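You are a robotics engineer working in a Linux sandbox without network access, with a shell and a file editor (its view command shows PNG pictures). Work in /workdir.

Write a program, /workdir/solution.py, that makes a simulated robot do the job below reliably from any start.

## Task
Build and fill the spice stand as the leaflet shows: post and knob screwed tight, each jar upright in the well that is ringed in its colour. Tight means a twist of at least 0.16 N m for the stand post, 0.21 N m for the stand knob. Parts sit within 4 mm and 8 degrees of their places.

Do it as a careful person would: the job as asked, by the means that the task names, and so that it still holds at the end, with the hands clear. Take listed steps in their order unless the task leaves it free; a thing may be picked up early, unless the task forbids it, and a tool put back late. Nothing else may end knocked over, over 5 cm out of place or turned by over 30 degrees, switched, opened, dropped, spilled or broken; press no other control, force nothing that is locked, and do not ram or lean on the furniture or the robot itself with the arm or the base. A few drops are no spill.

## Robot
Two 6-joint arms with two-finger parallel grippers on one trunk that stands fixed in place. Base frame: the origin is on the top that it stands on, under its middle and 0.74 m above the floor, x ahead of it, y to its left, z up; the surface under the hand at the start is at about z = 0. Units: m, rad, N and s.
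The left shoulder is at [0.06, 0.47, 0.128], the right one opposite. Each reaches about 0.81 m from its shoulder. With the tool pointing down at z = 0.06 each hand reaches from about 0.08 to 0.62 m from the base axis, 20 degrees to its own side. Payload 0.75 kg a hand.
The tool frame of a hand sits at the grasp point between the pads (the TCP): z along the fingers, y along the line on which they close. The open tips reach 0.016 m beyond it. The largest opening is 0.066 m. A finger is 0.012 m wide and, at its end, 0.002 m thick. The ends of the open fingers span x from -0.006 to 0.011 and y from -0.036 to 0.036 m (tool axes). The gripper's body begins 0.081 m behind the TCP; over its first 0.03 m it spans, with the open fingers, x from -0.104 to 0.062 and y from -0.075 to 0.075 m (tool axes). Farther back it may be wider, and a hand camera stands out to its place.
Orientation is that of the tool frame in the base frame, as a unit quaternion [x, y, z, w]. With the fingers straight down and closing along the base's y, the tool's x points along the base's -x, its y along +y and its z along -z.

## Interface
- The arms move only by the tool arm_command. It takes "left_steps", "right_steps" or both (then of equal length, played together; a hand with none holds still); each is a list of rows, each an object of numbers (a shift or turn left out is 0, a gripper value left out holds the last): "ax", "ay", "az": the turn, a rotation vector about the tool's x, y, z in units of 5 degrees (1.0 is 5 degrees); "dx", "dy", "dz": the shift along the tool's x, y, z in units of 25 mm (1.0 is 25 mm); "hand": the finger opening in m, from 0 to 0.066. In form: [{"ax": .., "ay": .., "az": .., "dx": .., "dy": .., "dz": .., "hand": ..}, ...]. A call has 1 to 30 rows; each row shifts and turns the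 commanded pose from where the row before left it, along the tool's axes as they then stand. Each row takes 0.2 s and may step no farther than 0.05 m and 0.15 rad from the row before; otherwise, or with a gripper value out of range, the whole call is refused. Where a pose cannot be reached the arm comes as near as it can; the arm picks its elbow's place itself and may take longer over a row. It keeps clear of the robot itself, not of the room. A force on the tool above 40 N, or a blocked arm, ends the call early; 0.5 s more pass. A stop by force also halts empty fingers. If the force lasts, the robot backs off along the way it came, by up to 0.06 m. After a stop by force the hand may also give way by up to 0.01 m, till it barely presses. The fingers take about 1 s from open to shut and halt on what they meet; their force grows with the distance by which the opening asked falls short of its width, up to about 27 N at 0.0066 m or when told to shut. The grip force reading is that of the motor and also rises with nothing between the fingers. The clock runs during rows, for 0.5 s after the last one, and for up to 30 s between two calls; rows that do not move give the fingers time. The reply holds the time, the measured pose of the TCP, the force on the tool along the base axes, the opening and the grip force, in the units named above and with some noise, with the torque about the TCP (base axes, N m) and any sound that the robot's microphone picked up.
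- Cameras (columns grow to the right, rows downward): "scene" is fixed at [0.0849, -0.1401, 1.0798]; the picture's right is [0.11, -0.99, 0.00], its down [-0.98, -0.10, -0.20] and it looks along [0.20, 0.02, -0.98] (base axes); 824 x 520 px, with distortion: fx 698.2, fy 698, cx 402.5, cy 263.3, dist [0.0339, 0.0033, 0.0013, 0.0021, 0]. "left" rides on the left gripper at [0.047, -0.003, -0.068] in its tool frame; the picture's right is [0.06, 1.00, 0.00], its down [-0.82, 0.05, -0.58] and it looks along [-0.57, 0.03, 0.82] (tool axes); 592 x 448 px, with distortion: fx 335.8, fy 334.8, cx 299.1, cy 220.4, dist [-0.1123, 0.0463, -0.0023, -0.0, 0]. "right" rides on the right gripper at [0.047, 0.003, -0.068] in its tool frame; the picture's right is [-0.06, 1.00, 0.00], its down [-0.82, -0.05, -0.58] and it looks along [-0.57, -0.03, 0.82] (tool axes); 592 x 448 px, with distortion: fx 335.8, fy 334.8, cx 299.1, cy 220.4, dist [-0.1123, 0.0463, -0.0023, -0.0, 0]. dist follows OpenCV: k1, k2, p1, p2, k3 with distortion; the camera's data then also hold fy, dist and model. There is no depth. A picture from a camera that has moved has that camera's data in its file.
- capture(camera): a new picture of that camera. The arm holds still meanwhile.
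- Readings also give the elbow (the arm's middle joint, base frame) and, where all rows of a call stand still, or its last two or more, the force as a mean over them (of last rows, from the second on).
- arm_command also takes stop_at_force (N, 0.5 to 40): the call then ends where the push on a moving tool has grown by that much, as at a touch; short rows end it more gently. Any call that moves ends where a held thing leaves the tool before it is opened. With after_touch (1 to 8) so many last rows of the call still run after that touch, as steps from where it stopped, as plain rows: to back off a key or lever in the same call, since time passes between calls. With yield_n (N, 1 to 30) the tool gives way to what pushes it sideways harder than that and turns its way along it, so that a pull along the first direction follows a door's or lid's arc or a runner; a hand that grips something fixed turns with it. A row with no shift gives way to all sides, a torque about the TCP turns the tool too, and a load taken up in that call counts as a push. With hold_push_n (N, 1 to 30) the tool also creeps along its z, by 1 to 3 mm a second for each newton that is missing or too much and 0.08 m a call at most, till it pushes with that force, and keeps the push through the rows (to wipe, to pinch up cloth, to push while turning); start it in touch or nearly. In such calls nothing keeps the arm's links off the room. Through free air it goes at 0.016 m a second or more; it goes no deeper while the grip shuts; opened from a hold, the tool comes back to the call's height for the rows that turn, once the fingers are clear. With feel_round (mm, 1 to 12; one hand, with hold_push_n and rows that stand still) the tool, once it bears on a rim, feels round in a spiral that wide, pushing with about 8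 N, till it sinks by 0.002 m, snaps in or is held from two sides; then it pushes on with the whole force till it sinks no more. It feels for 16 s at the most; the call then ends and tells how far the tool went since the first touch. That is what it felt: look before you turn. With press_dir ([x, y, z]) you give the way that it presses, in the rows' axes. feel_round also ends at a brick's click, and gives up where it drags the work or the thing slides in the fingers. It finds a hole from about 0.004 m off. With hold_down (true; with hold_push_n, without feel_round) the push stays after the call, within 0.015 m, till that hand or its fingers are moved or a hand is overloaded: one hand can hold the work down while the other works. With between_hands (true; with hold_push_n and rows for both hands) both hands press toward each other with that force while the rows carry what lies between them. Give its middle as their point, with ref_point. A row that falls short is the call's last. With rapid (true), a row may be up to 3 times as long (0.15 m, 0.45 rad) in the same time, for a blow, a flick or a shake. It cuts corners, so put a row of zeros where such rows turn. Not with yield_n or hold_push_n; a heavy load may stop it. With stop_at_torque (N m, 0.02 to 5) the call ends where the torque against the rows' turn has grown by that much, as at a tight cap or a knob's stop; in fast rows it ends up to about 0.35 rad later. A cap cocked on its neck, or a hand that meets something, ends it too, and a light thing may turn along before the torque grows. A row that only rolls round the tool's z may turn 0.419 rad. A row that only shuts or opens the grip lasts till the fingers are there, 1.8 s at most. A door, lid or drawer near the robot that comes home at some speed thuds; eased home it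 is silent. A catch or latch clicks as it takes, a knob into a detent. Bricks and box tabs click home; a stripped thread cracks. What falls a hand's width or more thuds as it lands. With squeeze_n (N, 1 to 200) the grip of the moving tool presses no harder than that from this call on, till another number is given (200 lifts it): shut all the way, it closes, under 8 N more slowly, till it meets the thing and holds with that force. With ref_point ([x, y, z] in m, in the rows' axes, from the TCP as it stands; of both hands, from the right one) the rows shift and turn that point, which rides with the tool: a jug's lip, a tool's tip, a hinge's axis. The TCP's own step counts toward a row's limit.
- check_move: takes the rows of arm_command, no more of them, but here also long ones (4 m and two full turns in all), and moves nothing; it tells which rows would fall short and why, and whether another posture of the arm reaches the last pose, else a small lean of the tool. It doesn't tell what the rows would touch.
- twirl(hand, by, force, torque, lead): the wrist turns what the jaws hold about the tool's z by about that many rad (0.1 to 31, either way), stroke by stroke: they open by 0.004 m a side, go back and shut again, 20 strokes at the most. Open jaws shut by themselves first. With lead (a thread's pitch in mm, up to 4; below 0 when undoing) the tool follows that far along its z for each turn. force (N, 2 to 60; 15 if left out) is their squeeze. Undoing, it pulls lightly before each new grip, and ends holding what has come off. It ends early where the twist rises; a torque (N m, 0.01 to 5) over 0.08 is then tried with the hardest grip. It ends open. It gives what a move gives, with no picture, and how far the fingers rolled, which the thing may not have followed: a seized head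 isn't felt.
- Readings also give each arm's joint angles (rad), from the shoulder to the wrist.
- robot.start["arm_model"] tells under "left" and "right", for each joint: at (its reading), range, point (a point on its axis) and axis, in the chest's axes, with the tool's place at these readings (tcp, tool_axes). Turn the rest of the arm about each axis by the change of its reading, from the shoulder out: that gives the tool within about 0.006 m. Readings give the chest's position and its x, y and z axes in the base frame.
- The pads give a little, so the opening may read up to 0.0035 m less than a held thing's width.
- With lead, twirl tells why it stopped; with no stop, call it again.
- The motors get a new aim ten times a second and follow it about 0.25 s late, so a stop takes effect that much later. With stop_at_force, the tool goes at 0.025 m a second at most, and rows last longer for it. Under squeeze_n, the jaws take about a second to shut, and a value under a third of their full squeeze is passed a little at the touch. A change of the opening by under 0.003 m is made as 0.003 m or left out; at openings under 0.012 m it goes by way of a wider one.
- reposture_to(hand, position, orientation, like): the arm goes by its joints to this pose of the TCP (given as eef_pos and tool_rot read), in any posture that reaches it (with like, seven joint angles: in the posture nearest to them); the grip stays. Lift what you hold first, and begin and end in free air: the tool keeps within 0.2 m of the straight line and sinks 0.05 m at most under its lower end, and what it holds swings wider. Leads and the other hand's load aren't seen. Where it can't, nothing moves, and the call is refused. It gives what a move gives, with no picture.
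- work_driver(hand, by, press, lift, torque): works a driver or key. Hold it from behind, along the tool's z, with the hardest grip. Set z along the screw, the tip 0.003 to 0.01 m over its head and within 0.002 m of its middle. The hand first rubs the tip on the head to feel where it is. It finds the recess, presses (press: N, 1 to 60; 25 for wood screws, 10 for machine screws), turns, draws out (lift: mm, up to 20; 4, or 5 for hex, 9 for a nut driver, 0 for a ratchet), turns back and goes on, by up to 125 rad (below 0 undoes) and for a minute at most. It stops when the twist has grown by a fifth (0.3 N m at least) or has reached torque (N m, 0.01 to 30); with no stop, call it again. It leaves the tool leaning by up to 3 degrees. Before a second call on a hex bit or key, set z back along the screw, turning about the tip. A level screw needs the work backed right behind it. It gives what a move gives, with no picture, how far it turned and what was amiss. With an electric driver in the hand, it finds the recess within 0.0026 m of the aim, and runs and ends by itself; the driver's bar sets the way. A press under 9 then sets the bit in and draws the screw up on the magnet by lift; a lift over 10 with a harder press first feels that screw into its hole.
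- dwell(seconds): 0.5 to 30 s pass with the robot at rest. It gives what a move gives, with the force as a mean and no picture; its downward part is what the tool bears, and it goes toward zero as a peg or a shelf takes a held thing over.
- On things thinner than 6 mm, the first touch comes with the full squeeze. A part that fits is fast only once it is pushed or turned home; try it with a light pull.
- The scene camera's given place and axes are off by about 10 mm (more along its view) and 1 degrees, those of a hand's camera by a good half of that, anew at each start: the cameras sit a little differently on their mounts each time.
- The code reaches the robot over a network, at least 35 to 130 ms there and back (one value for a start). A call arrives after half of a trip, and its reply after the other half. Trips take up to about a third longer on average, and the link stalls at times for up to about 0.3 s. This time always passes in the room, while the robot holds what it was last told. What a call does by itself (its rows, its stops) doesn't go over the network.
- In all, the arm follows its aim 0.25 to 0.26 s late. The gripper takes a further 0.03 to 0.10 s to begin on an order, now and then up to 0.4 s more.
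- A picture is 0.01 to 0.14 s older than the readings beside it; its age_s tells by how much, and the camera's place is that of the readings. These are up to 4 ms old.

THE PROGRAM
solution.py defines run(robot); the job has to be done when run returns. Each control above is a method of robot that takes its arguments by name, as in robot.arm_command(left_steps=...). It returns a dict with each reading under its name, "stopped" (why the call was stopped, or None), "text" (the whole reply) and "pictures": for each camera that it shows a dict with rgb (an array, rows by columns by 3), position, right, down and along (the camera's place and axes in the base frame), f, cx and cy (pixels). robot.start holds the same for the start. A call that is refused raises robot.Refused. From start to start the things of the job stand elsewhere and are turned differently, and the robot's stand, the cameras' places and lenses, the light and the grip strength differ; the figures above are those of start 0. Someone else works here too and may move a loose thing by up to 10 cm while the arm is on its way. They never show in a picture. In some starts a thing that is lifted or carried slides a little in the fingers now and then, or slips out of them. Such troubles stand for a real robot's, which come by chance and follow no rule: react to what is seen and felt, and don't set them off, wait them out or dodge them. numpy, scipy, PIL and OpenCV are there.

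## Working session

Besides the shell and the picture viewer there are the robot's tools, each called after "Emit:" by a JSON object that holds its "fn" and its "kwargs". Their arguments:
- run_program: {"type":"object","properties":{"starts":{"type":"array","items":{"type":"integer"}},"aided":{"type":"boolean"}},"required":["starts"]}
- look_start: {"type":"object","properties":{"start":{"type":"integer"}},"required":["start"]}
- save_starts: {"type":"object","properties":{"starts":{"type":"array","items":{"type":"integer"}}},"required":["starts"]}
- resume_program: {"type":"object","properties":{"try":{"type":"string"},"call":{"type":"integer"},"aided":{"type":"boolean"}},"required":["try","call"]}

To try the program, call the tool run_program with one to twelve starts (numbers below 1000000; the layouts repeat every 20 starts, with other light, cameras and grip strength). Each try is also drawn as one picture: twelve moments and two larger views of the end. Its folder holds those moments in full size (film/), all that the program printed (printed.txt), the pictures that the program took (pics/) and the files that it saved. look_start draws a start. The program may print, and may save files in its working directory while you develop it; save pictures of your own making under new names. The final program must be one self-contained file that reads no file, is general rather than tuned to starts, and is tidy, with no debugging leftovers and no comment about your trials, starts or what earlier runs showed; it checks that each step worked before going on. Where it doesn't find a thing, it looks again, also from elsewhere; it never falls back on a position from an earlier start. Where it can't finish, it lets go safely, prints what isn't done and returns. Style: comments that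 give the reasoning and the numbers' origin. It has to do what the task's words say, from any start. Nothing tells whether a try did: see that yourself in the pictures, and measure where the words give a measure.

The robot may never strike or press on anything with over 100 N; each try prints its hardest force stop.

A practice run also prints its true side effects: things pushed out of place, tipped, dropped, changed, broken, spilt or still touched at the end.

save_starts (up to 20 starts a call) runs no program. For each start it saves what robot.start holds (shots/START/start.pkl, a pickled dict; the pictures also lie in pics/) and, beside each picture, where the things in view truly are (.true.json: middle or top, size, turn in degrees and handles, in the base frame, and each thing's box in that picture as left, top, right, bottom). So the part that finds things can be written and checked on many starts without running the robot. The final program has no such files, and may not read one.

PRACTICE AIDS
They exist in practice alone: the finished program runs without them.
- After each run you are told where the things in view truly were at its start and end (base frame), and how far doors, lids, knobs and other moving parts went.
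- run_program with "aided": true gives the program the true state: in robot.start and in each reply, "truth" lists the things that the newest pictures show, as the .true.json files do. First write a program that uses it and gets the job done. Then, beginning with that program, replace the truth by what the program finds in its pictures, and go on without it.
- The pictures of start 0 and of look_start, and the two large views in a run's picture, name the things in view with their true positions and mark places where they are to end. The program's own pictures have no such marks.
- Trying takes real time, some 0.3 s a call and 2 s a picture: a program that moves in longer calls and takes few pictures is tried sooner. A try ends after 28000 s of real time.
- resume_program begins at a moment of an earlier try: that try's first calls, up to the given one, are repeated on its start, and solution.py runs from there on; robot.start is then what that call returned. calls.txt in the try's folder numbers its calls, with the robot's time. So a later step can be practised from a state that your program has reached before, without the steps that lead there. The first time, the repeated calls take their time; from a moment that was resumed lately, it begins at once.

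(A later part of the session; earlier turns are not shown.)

```bash
cd /workdir && cat src/c_vision.py src/d_linkage.py
```

```text
# ---------------------------------------------------------------------------------------------
# Finding and measuring parts in pictures

class View:
    """One picture. `pose` is the camera's, with x to the right, y down and z along the view."""

    def __init__(self, picture, gain=1.0):
        self.lens = {k: picture[k] for k in ("f", "fy", "cx", "cy", "dist")}
        self.rgb = cv2.GaussianBlur((picture["rgb"] * gain).astype(np.float32), (0, 0), 0.6)
        u, _, v = np.linalg.svd(np.array([picture[k] for k in ("right", "down", "along")]).T)
        self.pose = pose(u @ v, picture["position"])

    def project(self, points):
        """Pixels of points given in the camera's frame; those far out of view land outside."""
        depth = np.maximum(points[..., 2], 1e-3)
        x, y = np.clip(points[..., 0] / depth, -2, 2), np.clip(points[..., 1] / depth, -2, 2)
        k1, k2, p1, p2, k3 = self.lens["dist"]
        r = x * x + y * y
        gain = np.polyval([k3, k2, k1, 1], np.minimum(r, 2))
        u = x * gain + 2 * p1 * x * y + p2 * (r + 2 * x * x)
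        v = y * gain + p1 * (r + 2 * y * y) + 2 * p2 * x * y
        return np.stack([self.lens["cx"] + self.lens["f"] * u,
                         self.lens["cy"] + self.lens["fy"] * v], axis=-1)

    def pixels(self, points):
        return self.project(apply(inverse(self.pose), points))

    def colours(self, pixels, image=None):
        """The picture at these pixels (rows by columns by 2); NaN where nothing can be seen."""
        return cv2.remap(self.rgb if image is None else image, pixels.astype(np.float32), None,
                         cv2.INTER_LINEAR, borderValue=(np.nan,) * 4)

    def shows(self, points):
        """The share of these points that lie in the picture and are not blotted out."""
        return np.isfinite(self.colours(self.pixels(points)[None])[..., 0]).mean()

    def without(self, things):
        """A copy with convex things, each given by points on it, blotted out: their edges then
        mislead no fit, and what they hide is not missed."""
        mask = np.zeros(self.rgb.shape[:2], np.uint8)
        for points in things:
            points = apply(inverse(self.pose), points)
            points = points[points[:, 2] > 0.005]
            if len(points):
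                corners = self.project(points).round().astype(np.int32)
                cv2.fillConvexPoly(mask, cv2.convexHull(corners), 1)
        view = copy.copy(self)
        view.rgb = self.rgb.copy()
        view.rgb[cv2.dilate(mask, np.ones((5, 5), np.uint8)) > 0] = np.nan
        return view


def edge_pixels(view, to_camera, points, along, inward):
    """Where edge points fall in the picture, and the normals there, away from the paint."""
    at = view.project(to_camera(points))
    along = unit(view.project(to_camera(points + 1e-4 * along)) - at)
    normal = np.stack([-along[..., 1], along[..., 0]], axis=-1)
    inward = view.project(to_camera(points + 1e-3 * inward)) - at
    return at, normal * -np.sign((normal * inward).sum(-1, keepdims=True))


def nearest_edges(view, at, normal, reach, paints, behind):
    """Look up to `reach` pixels along each normal for a step with the right paint on its inner
    side. Gives each step's offset, its merit (0 to 1), and whether that place was in sight."""
    s = np.arange(-reach - 2.5, reach + 2.6, 0.5)
    line = at[:, None] + s[:, None] * normal[:, None]
    across = (normal[:, ::-1] * (1, -1))[:, None]
    rgb = sum(view.colours(line + k * across) for k in (-1, 0, 1)) / 3
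    step = np.nan_to_num(np.linalg.norm(rgb[:, 4:] - rgb[:, :-4], axis=2))[:, 2:-2]
    before, here, after = step[:, :-2], step[:, 1:-1], step[:, 2:]
    inner, outer, s = rgb[:, 1:-9], rgb[:, 9:-1], s[5:-5]
    # A step of a tenth of the brightness is a full edge: grain stays below a third of that.
    contrast = np.minimum(here / (0.05 * np.linalg.norm(inner + outer, axis=2) + 4), 1)
    merit = ((here > before) & (here >= after)) * contrast ** 2 * likeness(inner, paints[:, None])
    if behind is not None:
        merit *= np.sqrt(likeness(outer, behind))
    merit = np.nan_to_num(merit)
    best = np.arange(len(at)), (merit * np.exp(-0.5 * (s / reach) ** 2)).argmax(axis=1)
    vertex = (before - after)[best] / ((before - 2 * here + after)[best] - 1e-6)
    in_sight = np.isfinite(rgb[:, len(s) // 2 + 2:len(s) // 2 + 9, 0]).all(axis=1)
    return s[best[1]] + 0.25 * vertex, merit[best], in_sight


class Fit:
    """A model's pose in a picture: how many of its edge points in sight were met and missed,
    and the covariance of the pose in the model's own frame."""

    def __init__(self, T, hits=0, misses=1000, covariance=None):
        self.pose, self.hits, self.covariance = T, hits, covariance
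        self.share, self.score = hits / (hits + misses), hits - misses


def fit_edges(view, model, guess, spread, reaches):
    """Draw the model's edges onto the picture's, looking this many pixels far in each round.
    `spread` tells how far each of the six pose values may be from the guess, in the model's
    frame."""
    start, spread, x = inverse(view.pose) @ guess, np.array(spread, float), np.zeros(6)
    # An edge is met within a pixel or, from close by, within the models' accuracy of 0.35 mm.
    close = max(1.0, 0.00035 * view.lens["f"] / np.linalg.norm(apply(start, model.middle)))
    for reach in np.maximum(reaches, 1.5 * close):
        T = start @ from_vector(x)
        points, along, inward, paints = model.edges(inverse(T)[:3, 3])
        at, normal = edge_pixels(view, lambda p: apply(T, p), points, along, inward)
        offset, merit, in_sight = nearest_edges(view, at, normal, np.round(2 * reach) / 2,
                                                paints, model.behind)
        met = merit > 0.15
        if met.sum() < 12:
            return Fit(guess)
        points, normal, seen = points[met], normal[met], (at + offset[:, None] * normal)[met]

        def misses(x):
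            return ((view.project(apply(start @ from_vector(x), points)) - seen) * normal).sum(1)

        miss = misses(x)
        slope = np.array([misses(x + 1e-5 * e) - miss for e in np.eye(6)]).T / 1e-5
        change = np.zeros(6)
        for width in (reach, reach / 2, reach / 3, reach / 4):
            # Neighbouring points share their errors, so each counts as good to 1 px only.
            weight = np.sqrt(merit[met]) / (1 + ((miss + slope @ change) / width) ** 2)
            knowledge = (slope.T * weight) @ slope + np.diag(spread ** -2)
            change = -np.linalg.solve(knowledge, (slope.T * weight) @ miss + x / spread ** 2)
        x = x + change
    hits = int((abs(misses(x)) < close).sum())
    return Fit(guess @ from_vector(x), hits, max(in_sight.sum() - hits, 1),
               np.linalg.inv(knowledge))


def find_fingers(view, gap, guess):
    """Fit the tool frame to the dark fingers. The camera may sit 15 mm off its given place."""
    fingers = Fingers(gap)
    shifts = np.array(list(itertools.product(np.arange(-0.018, 0.019, 0.002), repeat=3)))
    T = inverse(view.pose) @ guess
    at, normal = edge_pixels(view, lambda p: apply(T, p + shifts[:, None]), *fingers.edges(None)[:3])
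    light = np.log(view.rgb.sum(axis=2) + 30)
    # A grid step is about 7 px in the picture.
    steps = view.colours(at + 5 * normal, light) - view.colours(at - 5 * normal, light)
    ratings = np.clip(np.nan_to_num(steps), -0.5, 0.5).mean(axis=1)
    return max((fit_edges(view, fingers, guess @ shift(*s), [0.01] * 3 + [0.008] * 3, (9, 6, 3, 1.5))
                for s in shifts[np.argsort(-ratings)[:4]]), key=lambda f: f.hits)


def ring_candidates(top, colour, cell):
    """The likeliest middles (cell indices, merit) of a ring in a picture taken as from above."""
    off = np.nan_to_num(tint(top) - tint(PAINTS["wood"]))
    paint = tint(PAINTS[colour]) - tint(PAINTS["wood"])
    length = np.linalg.norm(paint)
    # A thin ring blurs into the wood round it: rate each pixel as a mixture of the two.
    along = off @ (paint / length)
    aside = (off ** 2).sum(-1) - along ** 2
    share = np.clip(along / length, 0, 1) * np.exp(-0.5 * aside / (0.025 + 0.15 * length) ** 2)
    share = np.pad(share, 20)
    widened = cv2.dilate(share, np.ones((3, 3)))

    def moved(image, by):
        i, j = 20 + np.round(by[:2] / cell).astype(int)
        return image[i:i + top.shape[0], j:j + top.shape[1]]

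    # In each direction the paint must be on the ring and neither inside nor outside it.
    merit = sum(np.clip(moved(widened, 0.0258 * d) - 0.1 - np.maximum(
        moved(share, 0.017 * d), moved(share, 0.034 * d)), 0, 0.3) for d in circle(16)) / 4.8
    merit = cv2.GaussianBlur(merit, (0, 0), 1)
    peaks = np.argwhere((merit == cv2.dilate(merit, np.ones((15, 15)))) & (merit > 0.2))
    return sorted(((p, merit[tuple(p)]) for p in peaks), key=lambda c: -c[1])[:4]


def find_plate(view, plate, height, region):
    """Search a region (x from, x to, y from, y to) for a level plate with its top at about this
    height. The vivid rings give the guess; all the rings give the fit."""
    cell = 0.002
    x, y = np.meshgrid(np.arange(*region[:2], cell), np.arange(*region[2:], cell), indexing="ij")
    top = view.colours(view.pixels(np.stack([x, y, 0 * x + height], axis=-1)))
    rings = [(complex(*plate.wells[c][:2]), complex(x[tuple(p)], y[tuple(p)]), merit)
             for c in plate.colours if c not in ("white", "black", "brown")
             for p, merit in ring_candidates(top, c, cell)]
    guesses = {}
    for (well_a, seen_a, _), (well_b, seen_b, _) in itertools.combinations(rings, 2):
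        turn = (seen_b - seen_a) / (well_b - well_a) if well_a != well_b else 0
        if 0.8 < abs(turn) < 1.25:
            middle = seen_a - turn * well_a
            agree = tuple(r for r in rings if abs(middle + turn * r[0] - r[1]) < 0.012)
            guesses[agree] = pose(rot_z(np.angle(turn)), (middle.real, middle.imag, height))
    fits = [Fit(None)]
    for agree in sorted(guesses, key=lambda g: -sum(r[2] ** 2 for r in g))[:3]:
        wells = np.array([(r[0].real, r[0].imag, 0) for r in agree])
        seen = view.pixels([(r[1].real, r[1].imag, height) for r in agree])

        def misses(v):
            drawn = view.pixels(apply(guesses[agree] @ from_vector(v), wells))
            return np.r_[(drawn - seen).ravel(), v[2] / 0.02, v[3:5] / 0.04]

        guess = guesses[agree] @ from_vector(least_squares(misses, np.zeros(6)).x)
        fits.append(fit_edges(view, plate, guess, [0.03] * 3 + [0.1] * 3, (8, 5, 3, 2, 1.5)))
    return max(fits, key=lambda f: f.hits)


def colour_gain(sightings):
    """The gains for red, green and blue that undo a camera's brightness and cast, from pairs of
    a view and the foot's pose."""
    ring = FOOT.wells["white"] + 0.0258 * circle(24)
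    seen = [view.colours(view.pixels(apply(T, ring))[None]) for view, T in sightings]
    return PAINTS["ring"] / np.nanmedian(seen, axis=(0, 1, 2))


def edge_maps(view, scale):
    """The picture at a smaller scale, and its edges (0 to 1) in eight directions, spread by a
    pixel so that a guess which is half a grid step off still meets them."""
    small = cv2.resize(view.rgb, None, fx=scale, fy=scale, interpolation=cv2.INTER_AREA)
    light = np.log(small + 20)
    du, dv = (np.nan_to_num(cv2.Sobel(light, -1, *d)) / 4 for d in ((1, 0), (0, 1)))
    maps = []
    for c, s, _ in circle(16)[:8]:
        across = np.linalg.norm(c * du + s * dv, axis=2)
        along = np.linalg.norm(s * du - c * dv, axis=2)
        maps.append(cv2.dilate(np.clip((across - 2 * along - 0.03) / 0.12, 0, 1), np.ones((3, 3))))
    return small, np.array(maps)


def rate_guesses(view, part, feet, axes, step):
    """Rate (0 to 1) many guesses of a turned part's place and axis by their edges and paint."""
    to_camera = inverse(view.pose)
    feet, axes = apply(to_camera, feet), axes @ to_camera[:3, :3].T
    middles = feet + axes * part.height / 2
    distance = np.linalg.norm(middles, axis=1)
    scale = min(1.0, 2.2 * np.median(distance) / (step * view.lens["f"]))
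    small, maps = edge_maps(view, scale)
    ratings = np.zeros(len(feet))
    in_view = (abs(view.project(middles) / view.rgb.shape[1::-1] - 0.5) < 0.6).all(axis=1)
    # The part looks the same from all round, so guesses seen at one elevation share one outline.
    rise = -(middles * axes).sum(axis=1) / distance
    toward = unit(-middles - (rise * distance)[:, None] * axes)
    frames = np.stack([toward, np.cross(axes, toward), axes], axis=1)
    band = np.round(np.arcsin(np.clip(rise, -1, 1)) / (8 * DEG))
    groups = [np.flatnonzero(in_view & (band == b)) for b in np.unique(band[in_view])]
    for k in (group[i:i + 3000] for group in groups for i in range(0, len(group), 3000)):
        b = band[k[0]]
        eye = np.median(distance[k]) * rot_y(-b * 8 * DEG)[:, 0] + UP * part.height / 2

        def placed(points):
            return feet[k, None] + points @ frames[k]

        points, paints = part.patches(eye)
        if len(points) < 2:
            continue
        rgb = view.colours((view.project(placed(points)) + 0.5) * scale - 0.5, small)
        # A few unseen points are always counted, so that a sliver of a part can't rate well.
        paint = likeness(rgb, paints).sum(axis=1) / (np.isfinite(rgb[..., 0]).sum(axis=1) + 3)
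        k, paint = k[paint > 0.2], paint[paint > 0.2]
        if len(k):
            at, normal = edge_pixels(view, placed, *part.edges(eye, 24)[:3])
            at = (at + 0.5) * scale - 0.5
            seen = np.isfinite(view.colours(at, small)[..., 0])
            u, v = np.clip(at.round(), 0, np.array(small.shape[1::-1]) - 1).astype(int).T
            way = np.round(np.arctan2(normal[..., 1], normal[..., 0]) / (np.pi / 8)).astype(int)
            edges = (maps[way.T % 8, v, u].T * seen).sum(axis=1) / (seen.sum(axis=1) + 8)
            ratings[k] = edges * np.sqrt(paint)
    return ratings


def paint_fits(view, part, T):
    """Whether the faces of a part at this pose show its paint, and no other jar's better. From
    under 0.15 m the hand shades a part too much for that comparison."""
    eye = apply(inverse(T), view.pose[:3, 3])
    points, paints = part.patches(eye)
    if len(points) < 3:
        return False
    rgb = view.colours(view.pixels(apply(T, points))[None])[0]
    seen = np.isfinite(rgb[:, 0])
    if seen.sum() < 3:
        return False
    own = likeness(rgb[seen], paints[seen]).mean()
    rivals = JARS if np.linalg.norm(eye - part.middle) > 0.15 else ()
    return own > 0.2 and all(likeness(rgb[seen], PAINTS[c]).mean() < 1.3 * own for c in rivals)


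def find_turned(view, part, feet, axes, step, spread, expected=None):
    """The best fit of a turned part from its expected pose and from guesses that lie about
    `step` apart, or None."""
    def guesses():
        if expected is not None:
            yield expected
        ratings = rate_guesses(view, part, feet, axes, step)
        tops = feet + part.height * axes
        for _ in range(5):
            k = ratings.argmax()
            if ratings[k] < 0.15:
                return
            yield pose(turn_onto(UP, axes[k]), feet[k])
            ratings[np.maximum(np.linalg.norm(feet - feet[k], axis=1),
                               np.linalg.norm(tops - tops[k], axis=1)) < 1.6 * step] = 0

    fits = []
    for guess in guesses():
        distance = np.linalg.norm(apply(guess, part.middle) - view.pose[:3, 3])
        reach = max(3.0, step * view.lens["f"] / distance)
        fit = fit_edges(view, part, guess, spread, (reach, reach / 2 + 1, 3, 2, 1.5))
        if fit.hits >= 25 and paint_fits(view, part, fit.pose):
            fits.append(fit)
            if fit.share > 0.85 and fit.hits > 60:
                break
    return max(fits, key=lambda f: f.score, default=None)


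# ---------------------------------------------------------------------------------------------
# The arms' geometry

class Linkage:
    """One arm's six joints: waist, shoulder, elbow, forearm roll, wrist pitch and wrist roll.
    The lengths and ranges are those of the robot's arm model."""
    UPPER, CRANK, FORE, HAND = 0.3, 0.05955, 0.3, 0.1997
    LOW = np.array([-2.9, -1.7, 0.0, -2.9, 0.25, -2.95])
    HIGH = np.array([2.9, 1.2, 2.9, 2.9, 2.15, 2.95])

    def __init__(self, shoulder):
        self.shoulder = np.array(shoulder)
        self.offsets, self.sag = np.zeros(6), np.zeros(6)

    def links(self, q):
        """For rows of joint angles: the elbows, the wrists, and the axes of forearm and tool."""
        upper = Rotation.from_euler("ZY", q[:, :2])
        fore = upper * Rotation.from_euler("YZ", q[:, 2:4])
        tool = fore * Rotation.from_euler("YZ", q[:, 4:])
        elbow = self.shoulder + upper.as_matrix() @ (self.CRANK, 0, self.UPPER)
        fore = fore.as_matrix()
        return elbow, elbow + self.FORE * fore[:, :, 2], fore, tool.as_matrix()

    def tool(self, q):
        _, wrist, _, axes = self.links(q[None])
        return pose(axes[0], wrist[0] + self.HAND * axes[0, :, 2])

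    def joints(self, T):
        """The joint angles, elbow up, for a tool pose; stretched out where it is too far."""
        wrist = T[:3, 3] - self.HAND * T[:3, 2] - self.shoulder
        far, upper = np.linalg.norm(wrist), np.hypot(self.UPPER, self.CRANK)
        crank = np.arctan2(self.CRANK, self.UPPER)
        bend = np.arccos(np.clip((far ** 2 - upper ** 2 - self.FORE ** 2)
                                 / (2 * upper * self.FORE), -1, 1))
        stoop = np.arccos(wrist[2] / far) - np.arctan2(self.FORE * np.sin(bend),
                                                       upper + self.FORE * np.cos(bend))
        M = (rot_z(bearing(wrist)) @ rot_y(stoop + bend)).T @ T[:3, :3]
        return np.array([bearing(wrist), stoop - crank, bend + crank, np.arctan2(M[1, 2], M[0, 2]),
                         np.arccos(np.clip(M[2, 2], -1, 1)), np.arctan2(M[2, 1], -M[2, 0])])

    def error(self, q):
        """How far the joints truly are from these readings: each by a fixed offset, and by a
        sag that grows with the lever of the hand's weight about it."""
        elbow, wrist, fore, tool = (a[0] for a in self.links(q[None]))
        weight = wrist + 0.45 * self.HAND * tool[:, 2]
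        level = rot_z(q[0])[:, 1]
        axes = np.array([UP, level, level, fore[:, 2], fore[:, 1], tool[:, 2]])
        levers = weight - np.array([self.shoulder, self.shoulder, elbow, wrist, wrist, wrist])
        return self.offsets + self.sag * (np.cross(levers, -UP) * axes).sum(axis=1)

    def true(self, reading):
        return reading + self.error(reading)

    def reading(self, q):
        return q - self.error(q - self.error(q))


def fit_linkages(sightings, foot):
    """Set the arms' joint errors and camera mounts from their sightings of the foot: for each
    arm, pairs of joint readings and a fit in the camera's frame. Gives the foot's pose, and how
    far the worst sighting is from agreeing with the others, in units of its expected error."""
    # Offsets reach 4 degrees, sag 1 degree; the fingers fix the mount to 0.3 mm and 0.3 degrees.
    of_arm = np.r_[[0.01] * 3, [0.03] * 3, 1e-6, 0.03, 0.05, 0.15, 0.15, 1e-6,
                   [0.0004] * 3, [0.005] * 3]
    spread = np.r_[0.02, 0.02, 0.0002, 1e-6, 1e-6, 0.06, np.tile(of_arm, len(sightings))]
    # The model explains a sighting to about 0.5 mm and 0.15 degrees.
    scatter = np.diag(np.square([0.0005] * 3 + [0.0025] * 3))
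    mounts = {arm: arm.mount for arm in sightings}

    def misses(x):
        x, found = x * spread, []
        to_foot = inverse(foot @ from_vector(x[:6]))
        for arm, values in zip(sightings, np.split(x[6:], len(sightings))):
            linkage = arm.linkage
            linkage.offsets, linkage.sag, on_tool = np.split(values, 3)
            arm.mount = from_vector(on_tool) @ mounts[arm]
            for reading, fit in sightings[arm]:
                miss = to_foot @ linkage.tool(linkage.true(reading)) @ arm.mount @ fit.pose
                found.append(np.linalg.solve(np.linalg.cholesky(fit.covariance + scatter),
                                             to_vector(miss)))
        return np.array(found)

    x = least_squares(lambda x: np.r_[misses(x).ravel(), x], 0 * spread, ftol=1e-3).x
    return foot @ from_vector((x * spread)[:6]), np.linalg.norm(misses(x), axis=1).max()
```

```bash
cd /workdir && cat src/e_room.py src/f_arm.py
```

```text
# ---------------------------------------------------------------------------------------------
# Keeping clear

def box(*spans):
    """Points at most 15 mm apart on the faces of a box with these spans in x, y and z."""
    points = np.array(list(itertools.product(
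        *(np.linspace(a, b, 2 + int(abs(b - a) / 0.015)) for a, b in spans))))
    return points[(points[:, :, None] == np.array(spans)).any(axis=(1, 2))]


def hand_pieces(gap):
    """Points on the convex pieces of the gripper at this opening, in the tool frame: the rail,
    the camera, the housing opposite it, the wrist, and the fingers with their carriages."""
    pieces = [box((-0.027, 0.027), (-0.075, 0.075), (-0.110, -0.081)),
              box((0.036, 0.065), (-0.014, 0.014), (-0.110, -0.070)),
              box((-0.104, -0.045), (-0.026, 0.026), (-0.143, -0.099)),
              skin_of([(0.04, -0.21, -0.14)])[::4]]
    for side in (1, -1):
        span = side * gap / 2, side * (gap / 2 + 0.029)
        pieces += [Fingers(gap).wedge(side), box((-0.029, 0.029), span, (-0.08, -0.066))]
    return pieces


@functools.lru_cache(maxsize=32)
def hand_skin(gap):
    return np.vstack(hand_pieces(gap))


class Room:
    """Where the parts were last seen, and how near a hand would come to anything."""
    TRAY_FLOOR, TRAY_RIM = 0.004, 0.020

    def __init__(self, shoulders):
        self.places, self.hands = {}, {}
        self.stand = {FOOT}  # The parts that are in place, and so move as one.
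        self.bases = [(shift(x, y), [(0.11, 0.0, 0.05), (0.08, 0.0, 0.19)])
                      for x, y, _ in shoulders]
        self.trunk = np.eye(4), [(0.045, 0.0, 1.2)]

    def top(self):
        return TIER if TIER in self.stand else FOOT

    def put(self, part, T):
        """Record a sighting. A lean under 3 degrees is taken for the error of the fit, and a
        plate of the stand takes the whole stand along."""
        if lean(T) < 3 * DEG or part in self.stand:
            T = pose(rot_z(bearing(T[:, 0])), apply(T, part.middle) - part.middle)
        if part in self.stand and isinstance(part, Plate):
            T[2, 3] = self.places[part][2, 3]
            move = T @ inverse(self.places[part])
            self.places.update({p: move @ self.places[p] for p in self.stand})
        self.places[part] = T

    def height_over(self, points):
        """How high points are over the table or, where they are over a plate, over that."""
        heights = points[:, 2]
        for plate in {FOOT, TIER} & set(self.places):
            on = apply(inverse(self.places[plate]), points)
            over = (np.hypot(on[:, 0], on[:, 1]) < plate.radius) & (on[:, 2] > -0.05)
            heights = np.where(over, np.minimum(heights, on[:, 2]), heights)
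        return heights

    def clearance(self, points, floor, ignore=()):
        """For each row of points, their least distance from the things in the room."""
        # The work space begins beside the trunk and ends at the back, where the leaflet leans.
        x, z = points[..., 0], points[..., 2]
        least = np.min([z - floor, x, 0.9 * (0.51 + 0.45 * z - x)], axis=(0, -1))
        low, high = points.reshape(-1, 3).min(axis=0), points.reshape(-1, 3).max(axis=0)
        things = [(T, part.solids) for part, T in self.places.items() if part not in ignore]
        things += [(T, [(0.11, -0.21, -0.066), (0.05, -0.066, 0.016)])
                   for side, T in self.hands.items() if side not in ignore]
        for T, solids in things + self.bases + [self.trunk]:
            for radius, bottom, top in solids:
                ends = apply(T, [bottom * UP, top * UP])
                if ((ends.min(axis=0) - high).max() < radius + 0.04
                        and (low - ends.max(axis=0)).max() < radius + 0.04):
                    off = points - T[:3, 3]
                    up = off @ T[:3, 2]
                    out = np.sqrt(np.maximum((off * off).sum(axis=-1) - up ** 2, 0)) - radius
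                    beyond = np.maximum(bottom - up, up - top)
                    distance = np.where((out > 0) & (beyond > 0), np.hypot(out, beyond),
                                        np.maximum(out, beyond))
                    least = np.minimum(least, distance.min(axis=-1))
        return least


# ---------------------------------------------------------------------------------------------
# Moving an arm

class Arm:
    """One arm, moved in true joint angles and true poses of the tool."""
    OPEN = 0.066
    REACH = 0.592   # Shoulder to wrist; nearer to the full 0.606 the joints no longer follow.
    STRETCH = 0.008  # Beyond that reach, for a moment and with less accuracy.
    ROLL = 2.8  # Either way, a little short of the wrist's stops.
    MARGIN = 0.018  # Kept on fast moves, where the tool strays by up to 15 mm.

    def __init__(self, robot, side, linkage, room):
        self.robot, self.side, self.linkage, self.room = robot, side, linkage, room
        self.read(robot.start)
        # Rows are steps from the commanded pose, so the program keeps track of it.
        self.lose_command()
        self.gain = 1.0
        self.given_mount = inverse(self.tool()) @ View(robot.start["pictures"][side]).pose
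        self.mount = self.given_mount
        self.held, self.in_hand, self.grip_used, self.shut = None, None, None, False
        self.chance = np.random.default_rng(0)

    def read(self, reply):
        # The third reading is no joint, and the left arm's rolls count the other way round.
        signs = (-1, 1, 1, -1, 1, -1) if self.side == "left" else 1
        self.reading = np.delete(reply[self.side + "_joint angles"], 2) * signs
        self.gap = reply[self.side + "_finger_gap"]
        self.reply = reply
        self.room.hands[self.side] = self.tool()

    def q(self):
        return self.linkage.true(self.reading)

    def tool(self):
        return self.linkage.tool(self.q())

    def capture(self):
        reply = self.robot.capture(camera=self.side)
        return View(reply["pictures"][self.side], self.gain)

    def reading_of(self, view):
        """The joint readings for a picture: its camera's place gives them with more digits."""
        return self.linkage.joints(view.pose @ inverse(self.given_mount))

    def look(self):
        """A picture from the hand's camera, at its true pose and with the fingers blotted out."""
        view = self.capture()
        view.tool = self.linkage.tool(self.linkage.true(self.reading_of(view)))
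        view.pose = view.tool @ self.mount
        return view.without(apply(view.tool, Fingers(self.gap).wedge(side)) for side in (1, -1))

    def skin(self):
        """Points on the gripper and on what it holds, in the tool frame."""
        return np.vstack([hand_skin(self.gap)]
                         + ([apply(self.in_hand, self.held.skin)] if self.held else []))

    def clearance(self, q, skin=None, floor=Room.TRAY_RIM, ignore=(), stretch=0.0):
        """For rows of joint angles, how near the hand and forearm come to anything; negative
        too where the posture is out of the arm's range by more than `stretch`."""
        q = np.atleast_2d(q)
        skin = self.skin() if skin is None else skin
        elbow, wrist, _, axes = self.linkage.links(q)
        hand = (wrist + Linkage.HAND * axes[:, :, 2])[:, None] + skin @ axes.transpose(0, 2, 1)
        forearm = wrist[:, None] + np.linspace(0, 0.3, 4)[:, None] * (elbow - wrist)[:, None]
        least = np.minimum(self.room.clearance(hand, floor, (self.side, *ignore)),
                           self.room.clearance(forearm, floor, [self.side]) - 0.03)
        return np.where(self.slack(q) >= -stretch, least, -1.0)

    def slack(self, q):
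        """For rows of joint angles, how far they are inside the arm's range, about in m."""
        q = np.atleast_2d(q) - self.linkage.offsets
        elbow, wrist, _, _ = self.linkage.links(q)
        # check_move shows that the robot keeps its forearms out of this ellipse round its trunk.
        x, y, _ = np.linspace(elbow, wrist, 7).T
        trunk = 0.152 * (np.hypot(x / 0.152, y / 0.316).min(axis=1) - 1) - self.STRETCH - 0.004
        # A wall may stand close beside the shoulder: the elbow doesn't swing out past it.
        return np.min([0.2 * np.minimum(q - Linkage.LOW, Linkage.HIGH - q).min(axis=1),
                       self.REACH - np.linalg.norm(wrist - self.linkage.shoulder, axis=1), trunk,
                       abs(self.linkage.shoulder[1]) + 0.05 - abs(elbow[:, 1])], axis=0)

    @staticmethod
    def sweep(a, b):
        """About how far the hand's farthest corner travels between two postures."""
        return np.linalg.norm((b - a) * (0.5, 0.5, 0.4, 0.2, 0.22, 0.11), axis=-1)

    def between(self, a, b, step):
        return np.linspace(a, b, 2 + int(self.sweep(a, b) / step))[1:]

    def line(self, start, end, step):
        """Joint angles along the straight line between two poses of the tool."""
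        way = to_vector(inverse(start) @ end)
        n = 1 + int(max(np.linalg.norm(way[:3]), 0.15 * np.linalg.norm(way[3:])) / step)
        return np.array([self.linkage.joints(blend(start, end, (i + 1) / n)) for i in range(n)])

    def route(self, goal):
        """The corners of a clear way to a posture: straight, or over one or two chance points."""
        start, skin = self.q(), self.skin()
        stretch = max(0.0, 0.002 - self.slack([start, goal]).min())
        ends = self.clearance([start, goal], skin, stretch=stretch)
        if ends[1] < 0.002:
            raise Trouble(f"the {self.side} hand has no room where it is to go")

        def clear(a, b):
            q = self.between(a, b, 0.012)
            # The margin may be as small as it is at either end, and grows away from there.
            need = np.minimum(ends[0] + 0.3 * self.sweep(start, q), ends[1] + 0.3 * self.sweep(q, goal))
            return (self.clearance(q, skin, stretch=stretch) >= np.minimum(need - 0.002, self.MARGIN)).all()

        if clear(start, goal):
            return [goal]
        firsts, lasts, ways = [], [], []
        for attempt in range(600):
            T = self.linkage.tool(start + self.chance.choice([0, 0, 0.3, 0.5, 0.7, 1, 1]) * (goal - start))
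            aside = self.chance.normal(size=3) * (0.03 + attempt / 4000)
            via = self.linkage.joints(shift(aside[0], aside[1], 1.5 * abs(aside[2])) @ T)
            if self.clearance(via, skin)[0] < self.MARGIN:
                continue
            first, last = clear(start, via), clear(via, goal)
            if first and last:
                ways.append([via])
            elif first:
                ways += [[via, other] for other in lasts[-3:] if clear(via, other)]
                firsts.append(via)
            elif last:
                ways += [[other, via] for other in firsts[-3:] if clear(other, via)]
                lasts.append(via)
            if len(ways) >= 4:
                break
        if not ways:
            raise Trouble(f"the {self.side} arm found no clear way")
        return min(ways, key=lambda w: self.sweep(np.array([start] + w), np.array(w + [goal])).sum()) + [goal]

    def send(self, rows, **options):
        """Play rows; tells why they were stopped, or None."""
        for i in range(0, len(rows), 30):
            self.read(self.robot.arm_command(**{self.side + "_steps": rows[i:i + 30]}, **options))
            if self.reply["stopped"] or "out of reach" in self.reply["text"]:
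                self.lose_command()
                return self.reply["stopped"] or "out of reach"
        return None

    def lose_command(self):
        """The robot has changed the commanded pose by itself, to near the measured one."""
        self.command, self.command_known = self.reading, False
        self.aim, self.turning, self.trim = self.q(), np.zeros(6), np.zeros(3)

    def fix_command(self):
        """Command the present pose outright. Only in free air."""
        T = self.linkage.tool(self.command)
        self.read(self.robot.reposture_to(
            hand=self.side, position=T[:3, 3].tolist(), like=self.reply[self.side + "_joint angles"],
            orientation=Rotation.from_matrix(T[:3, :3]).as_quat().tolist()))
        self.command_known = True

    def lead(self, q):
        """How far each joint's command must run ahead of it, by the way it last turned. Friction
        and sag were measured by moving to and fro; the shoulder's grow with the arm's reach."""
        wrist = self.linkage.links(q[None])[1][0] - self.linkage.shoulder
        reach = np.hypot(wrist[0], wrist[1])
        sag = np.array([0, 0.005 - 0.061 * reach, -0.006, 0, -0.004, 0])
        friction = np.array([0.003, 0.004 + 0.031 * reach, 0.010, 0.003, 0.006, 0.003])
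        return sag + self.turning * friction

    def rows_to(self, command):
        """Rows that take the commanded pose to that of these joint angles."""
        start, end = self.linkage.tool(self.command), self.linkage.tool(command)
        way = to_vector(inverse(start) @ end)
        n = 1 + int(max(np.linalg.norm(way[:3]) / 0.048, np.linalg.norm(way[3:]) / 0.145))
        self.command, rows = command, []
        for i in range(n):
            move = blend(start, end, i / n)[:3, :3].T @ (end[:3, 3] - start[:3, 3]) / n
            rows.append(dict(zip(("dx", "dy", "dz", "ax", "ay", "az"),
                                 np.r_[move / 0.025, way[3:] / n / (5 * DEG)].tolist())))
        return rows

    def follow(self, path, **options):
        """Lead the joints through these angles, a row each."""
        rows = []
        for q in path:
            moves = abs(q - self.aim) > 0.0015  # One step of the encoders.
            self.turning = np.where(moves, np.sign(q - self.aim), self.turning)
            self.aim = np.where(moves, q, self.aim)
            rows += self.rows_to(self.linkage.reading(q) + self.lead(q))
        return self.send(rows, **options)

    def travel(self, T):
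        """Go to a pose by a clear way."""
        self.trim = np.zeros(3)
        for corner in self.route(self.linkage.joints(T)):
            stopped = self.follow(self.between(self.aim, corner, 0.035))
            if stopped:
                raise Trouble(f"the {self.side} arm was stopped on its way: {stopped}")
            if not self.command_known and self.clearance(self.q())[0] > 0.025:
                self.fix_command()

    def slide(self, *poses, **options):
        """Go slowly along straight lines through these poses."""
        poses = [self.linkage.tool(self.aim)] + [shift(*self.trim) @ T for T in poses]
        return self.follow(np.vstack([self.line(a, b, 0.006) for a, b in zip(poses, poses[1:])]),
                           **options)

    def above(self, T, height):
        """The pose this far above T, or as far as the arm reaches."""
        path = self.line(T, shift(z=height) @ T, 0.002)
        return shift(z=height * np.mean(self.slack(path) > -self.STRETCH)) @ T

    def rise(self, height):
        self.trim = np.zeros(3)
        self.slide(self.above(self.tool(), height))

    def aimed(self):
        """The pose that the last slide was meant for, or the one where it was stopped."""
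        return shift(*-self.trim) @ self.linkage.tool(self.aim)

    def settle(self, T, within, point=(0, 0, 0)):
        """Bring a point of the tool this near to its place, seen from above. Each try comes down
        the same way, so the joints' friction errs alike, and is aimed off by the last error."""
        for _ in range(6):
            off = apply(T, point) - apply(self.tool(), point)
            if np.hypot(off[0], off[1]) < within and abs(off[2]) < 0.003:
                return
            # A third of an error is chance.
            self.trim = np.clip(self.trim + 0.7 * off, -0.012, 0.012)
            self.slide(self.above(T, 0.008), T)

    def roll(self, angle, step=0.41, **options):
        """Turn the wrist alone, clockwise as seen from behind, in rows of at most this step."""
        n, turn = 1 + int(abs(angle) / step), angle * np.eye(6)[5]
        self.command, self.aim = self.command + turn, self.aim + turn
        return self.send(n * [{"az": angle / n / (5 * DEG)}], **options)

    def grip(self, gap):
        self.shut = gap == 0
        self.send([{"hand": gap}, {}])

    def holds(self, grip):
        # The pads give by up to 3.5 mm, and their slope takes up to 3 mm more.
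        return -0.009 < self.gap - grip.width < 0.003

    def park(self):
        """Wait high up before the own shoulder, out of the other arm's way."""
        T = pose(facing(0), self.linkage.shoulder + (0.19, 0, 0.14))
        if np.linalg.norm(self.tool()[:3, 3] - T[:3, 3]) > 0.03:
            self.travel(T)

    def shapes(self):
        """Convex hulls that hold the upper arm, the forearm and the hand."""
        elbow, wrist = (a[0] for a in self.linkage.links(self.q()[None])[:2])
        ball = 0.05 * np.vstack([circle(8), UP, -UP])
        return [np.vstack([a + ball, b + ball]) for a, b in
                ((self.linkage.shoulder, elbow), (elbow, wrist))] + [
                    apply(self.tool(), piece) for piece in hand_pieces(self.gap)]
```

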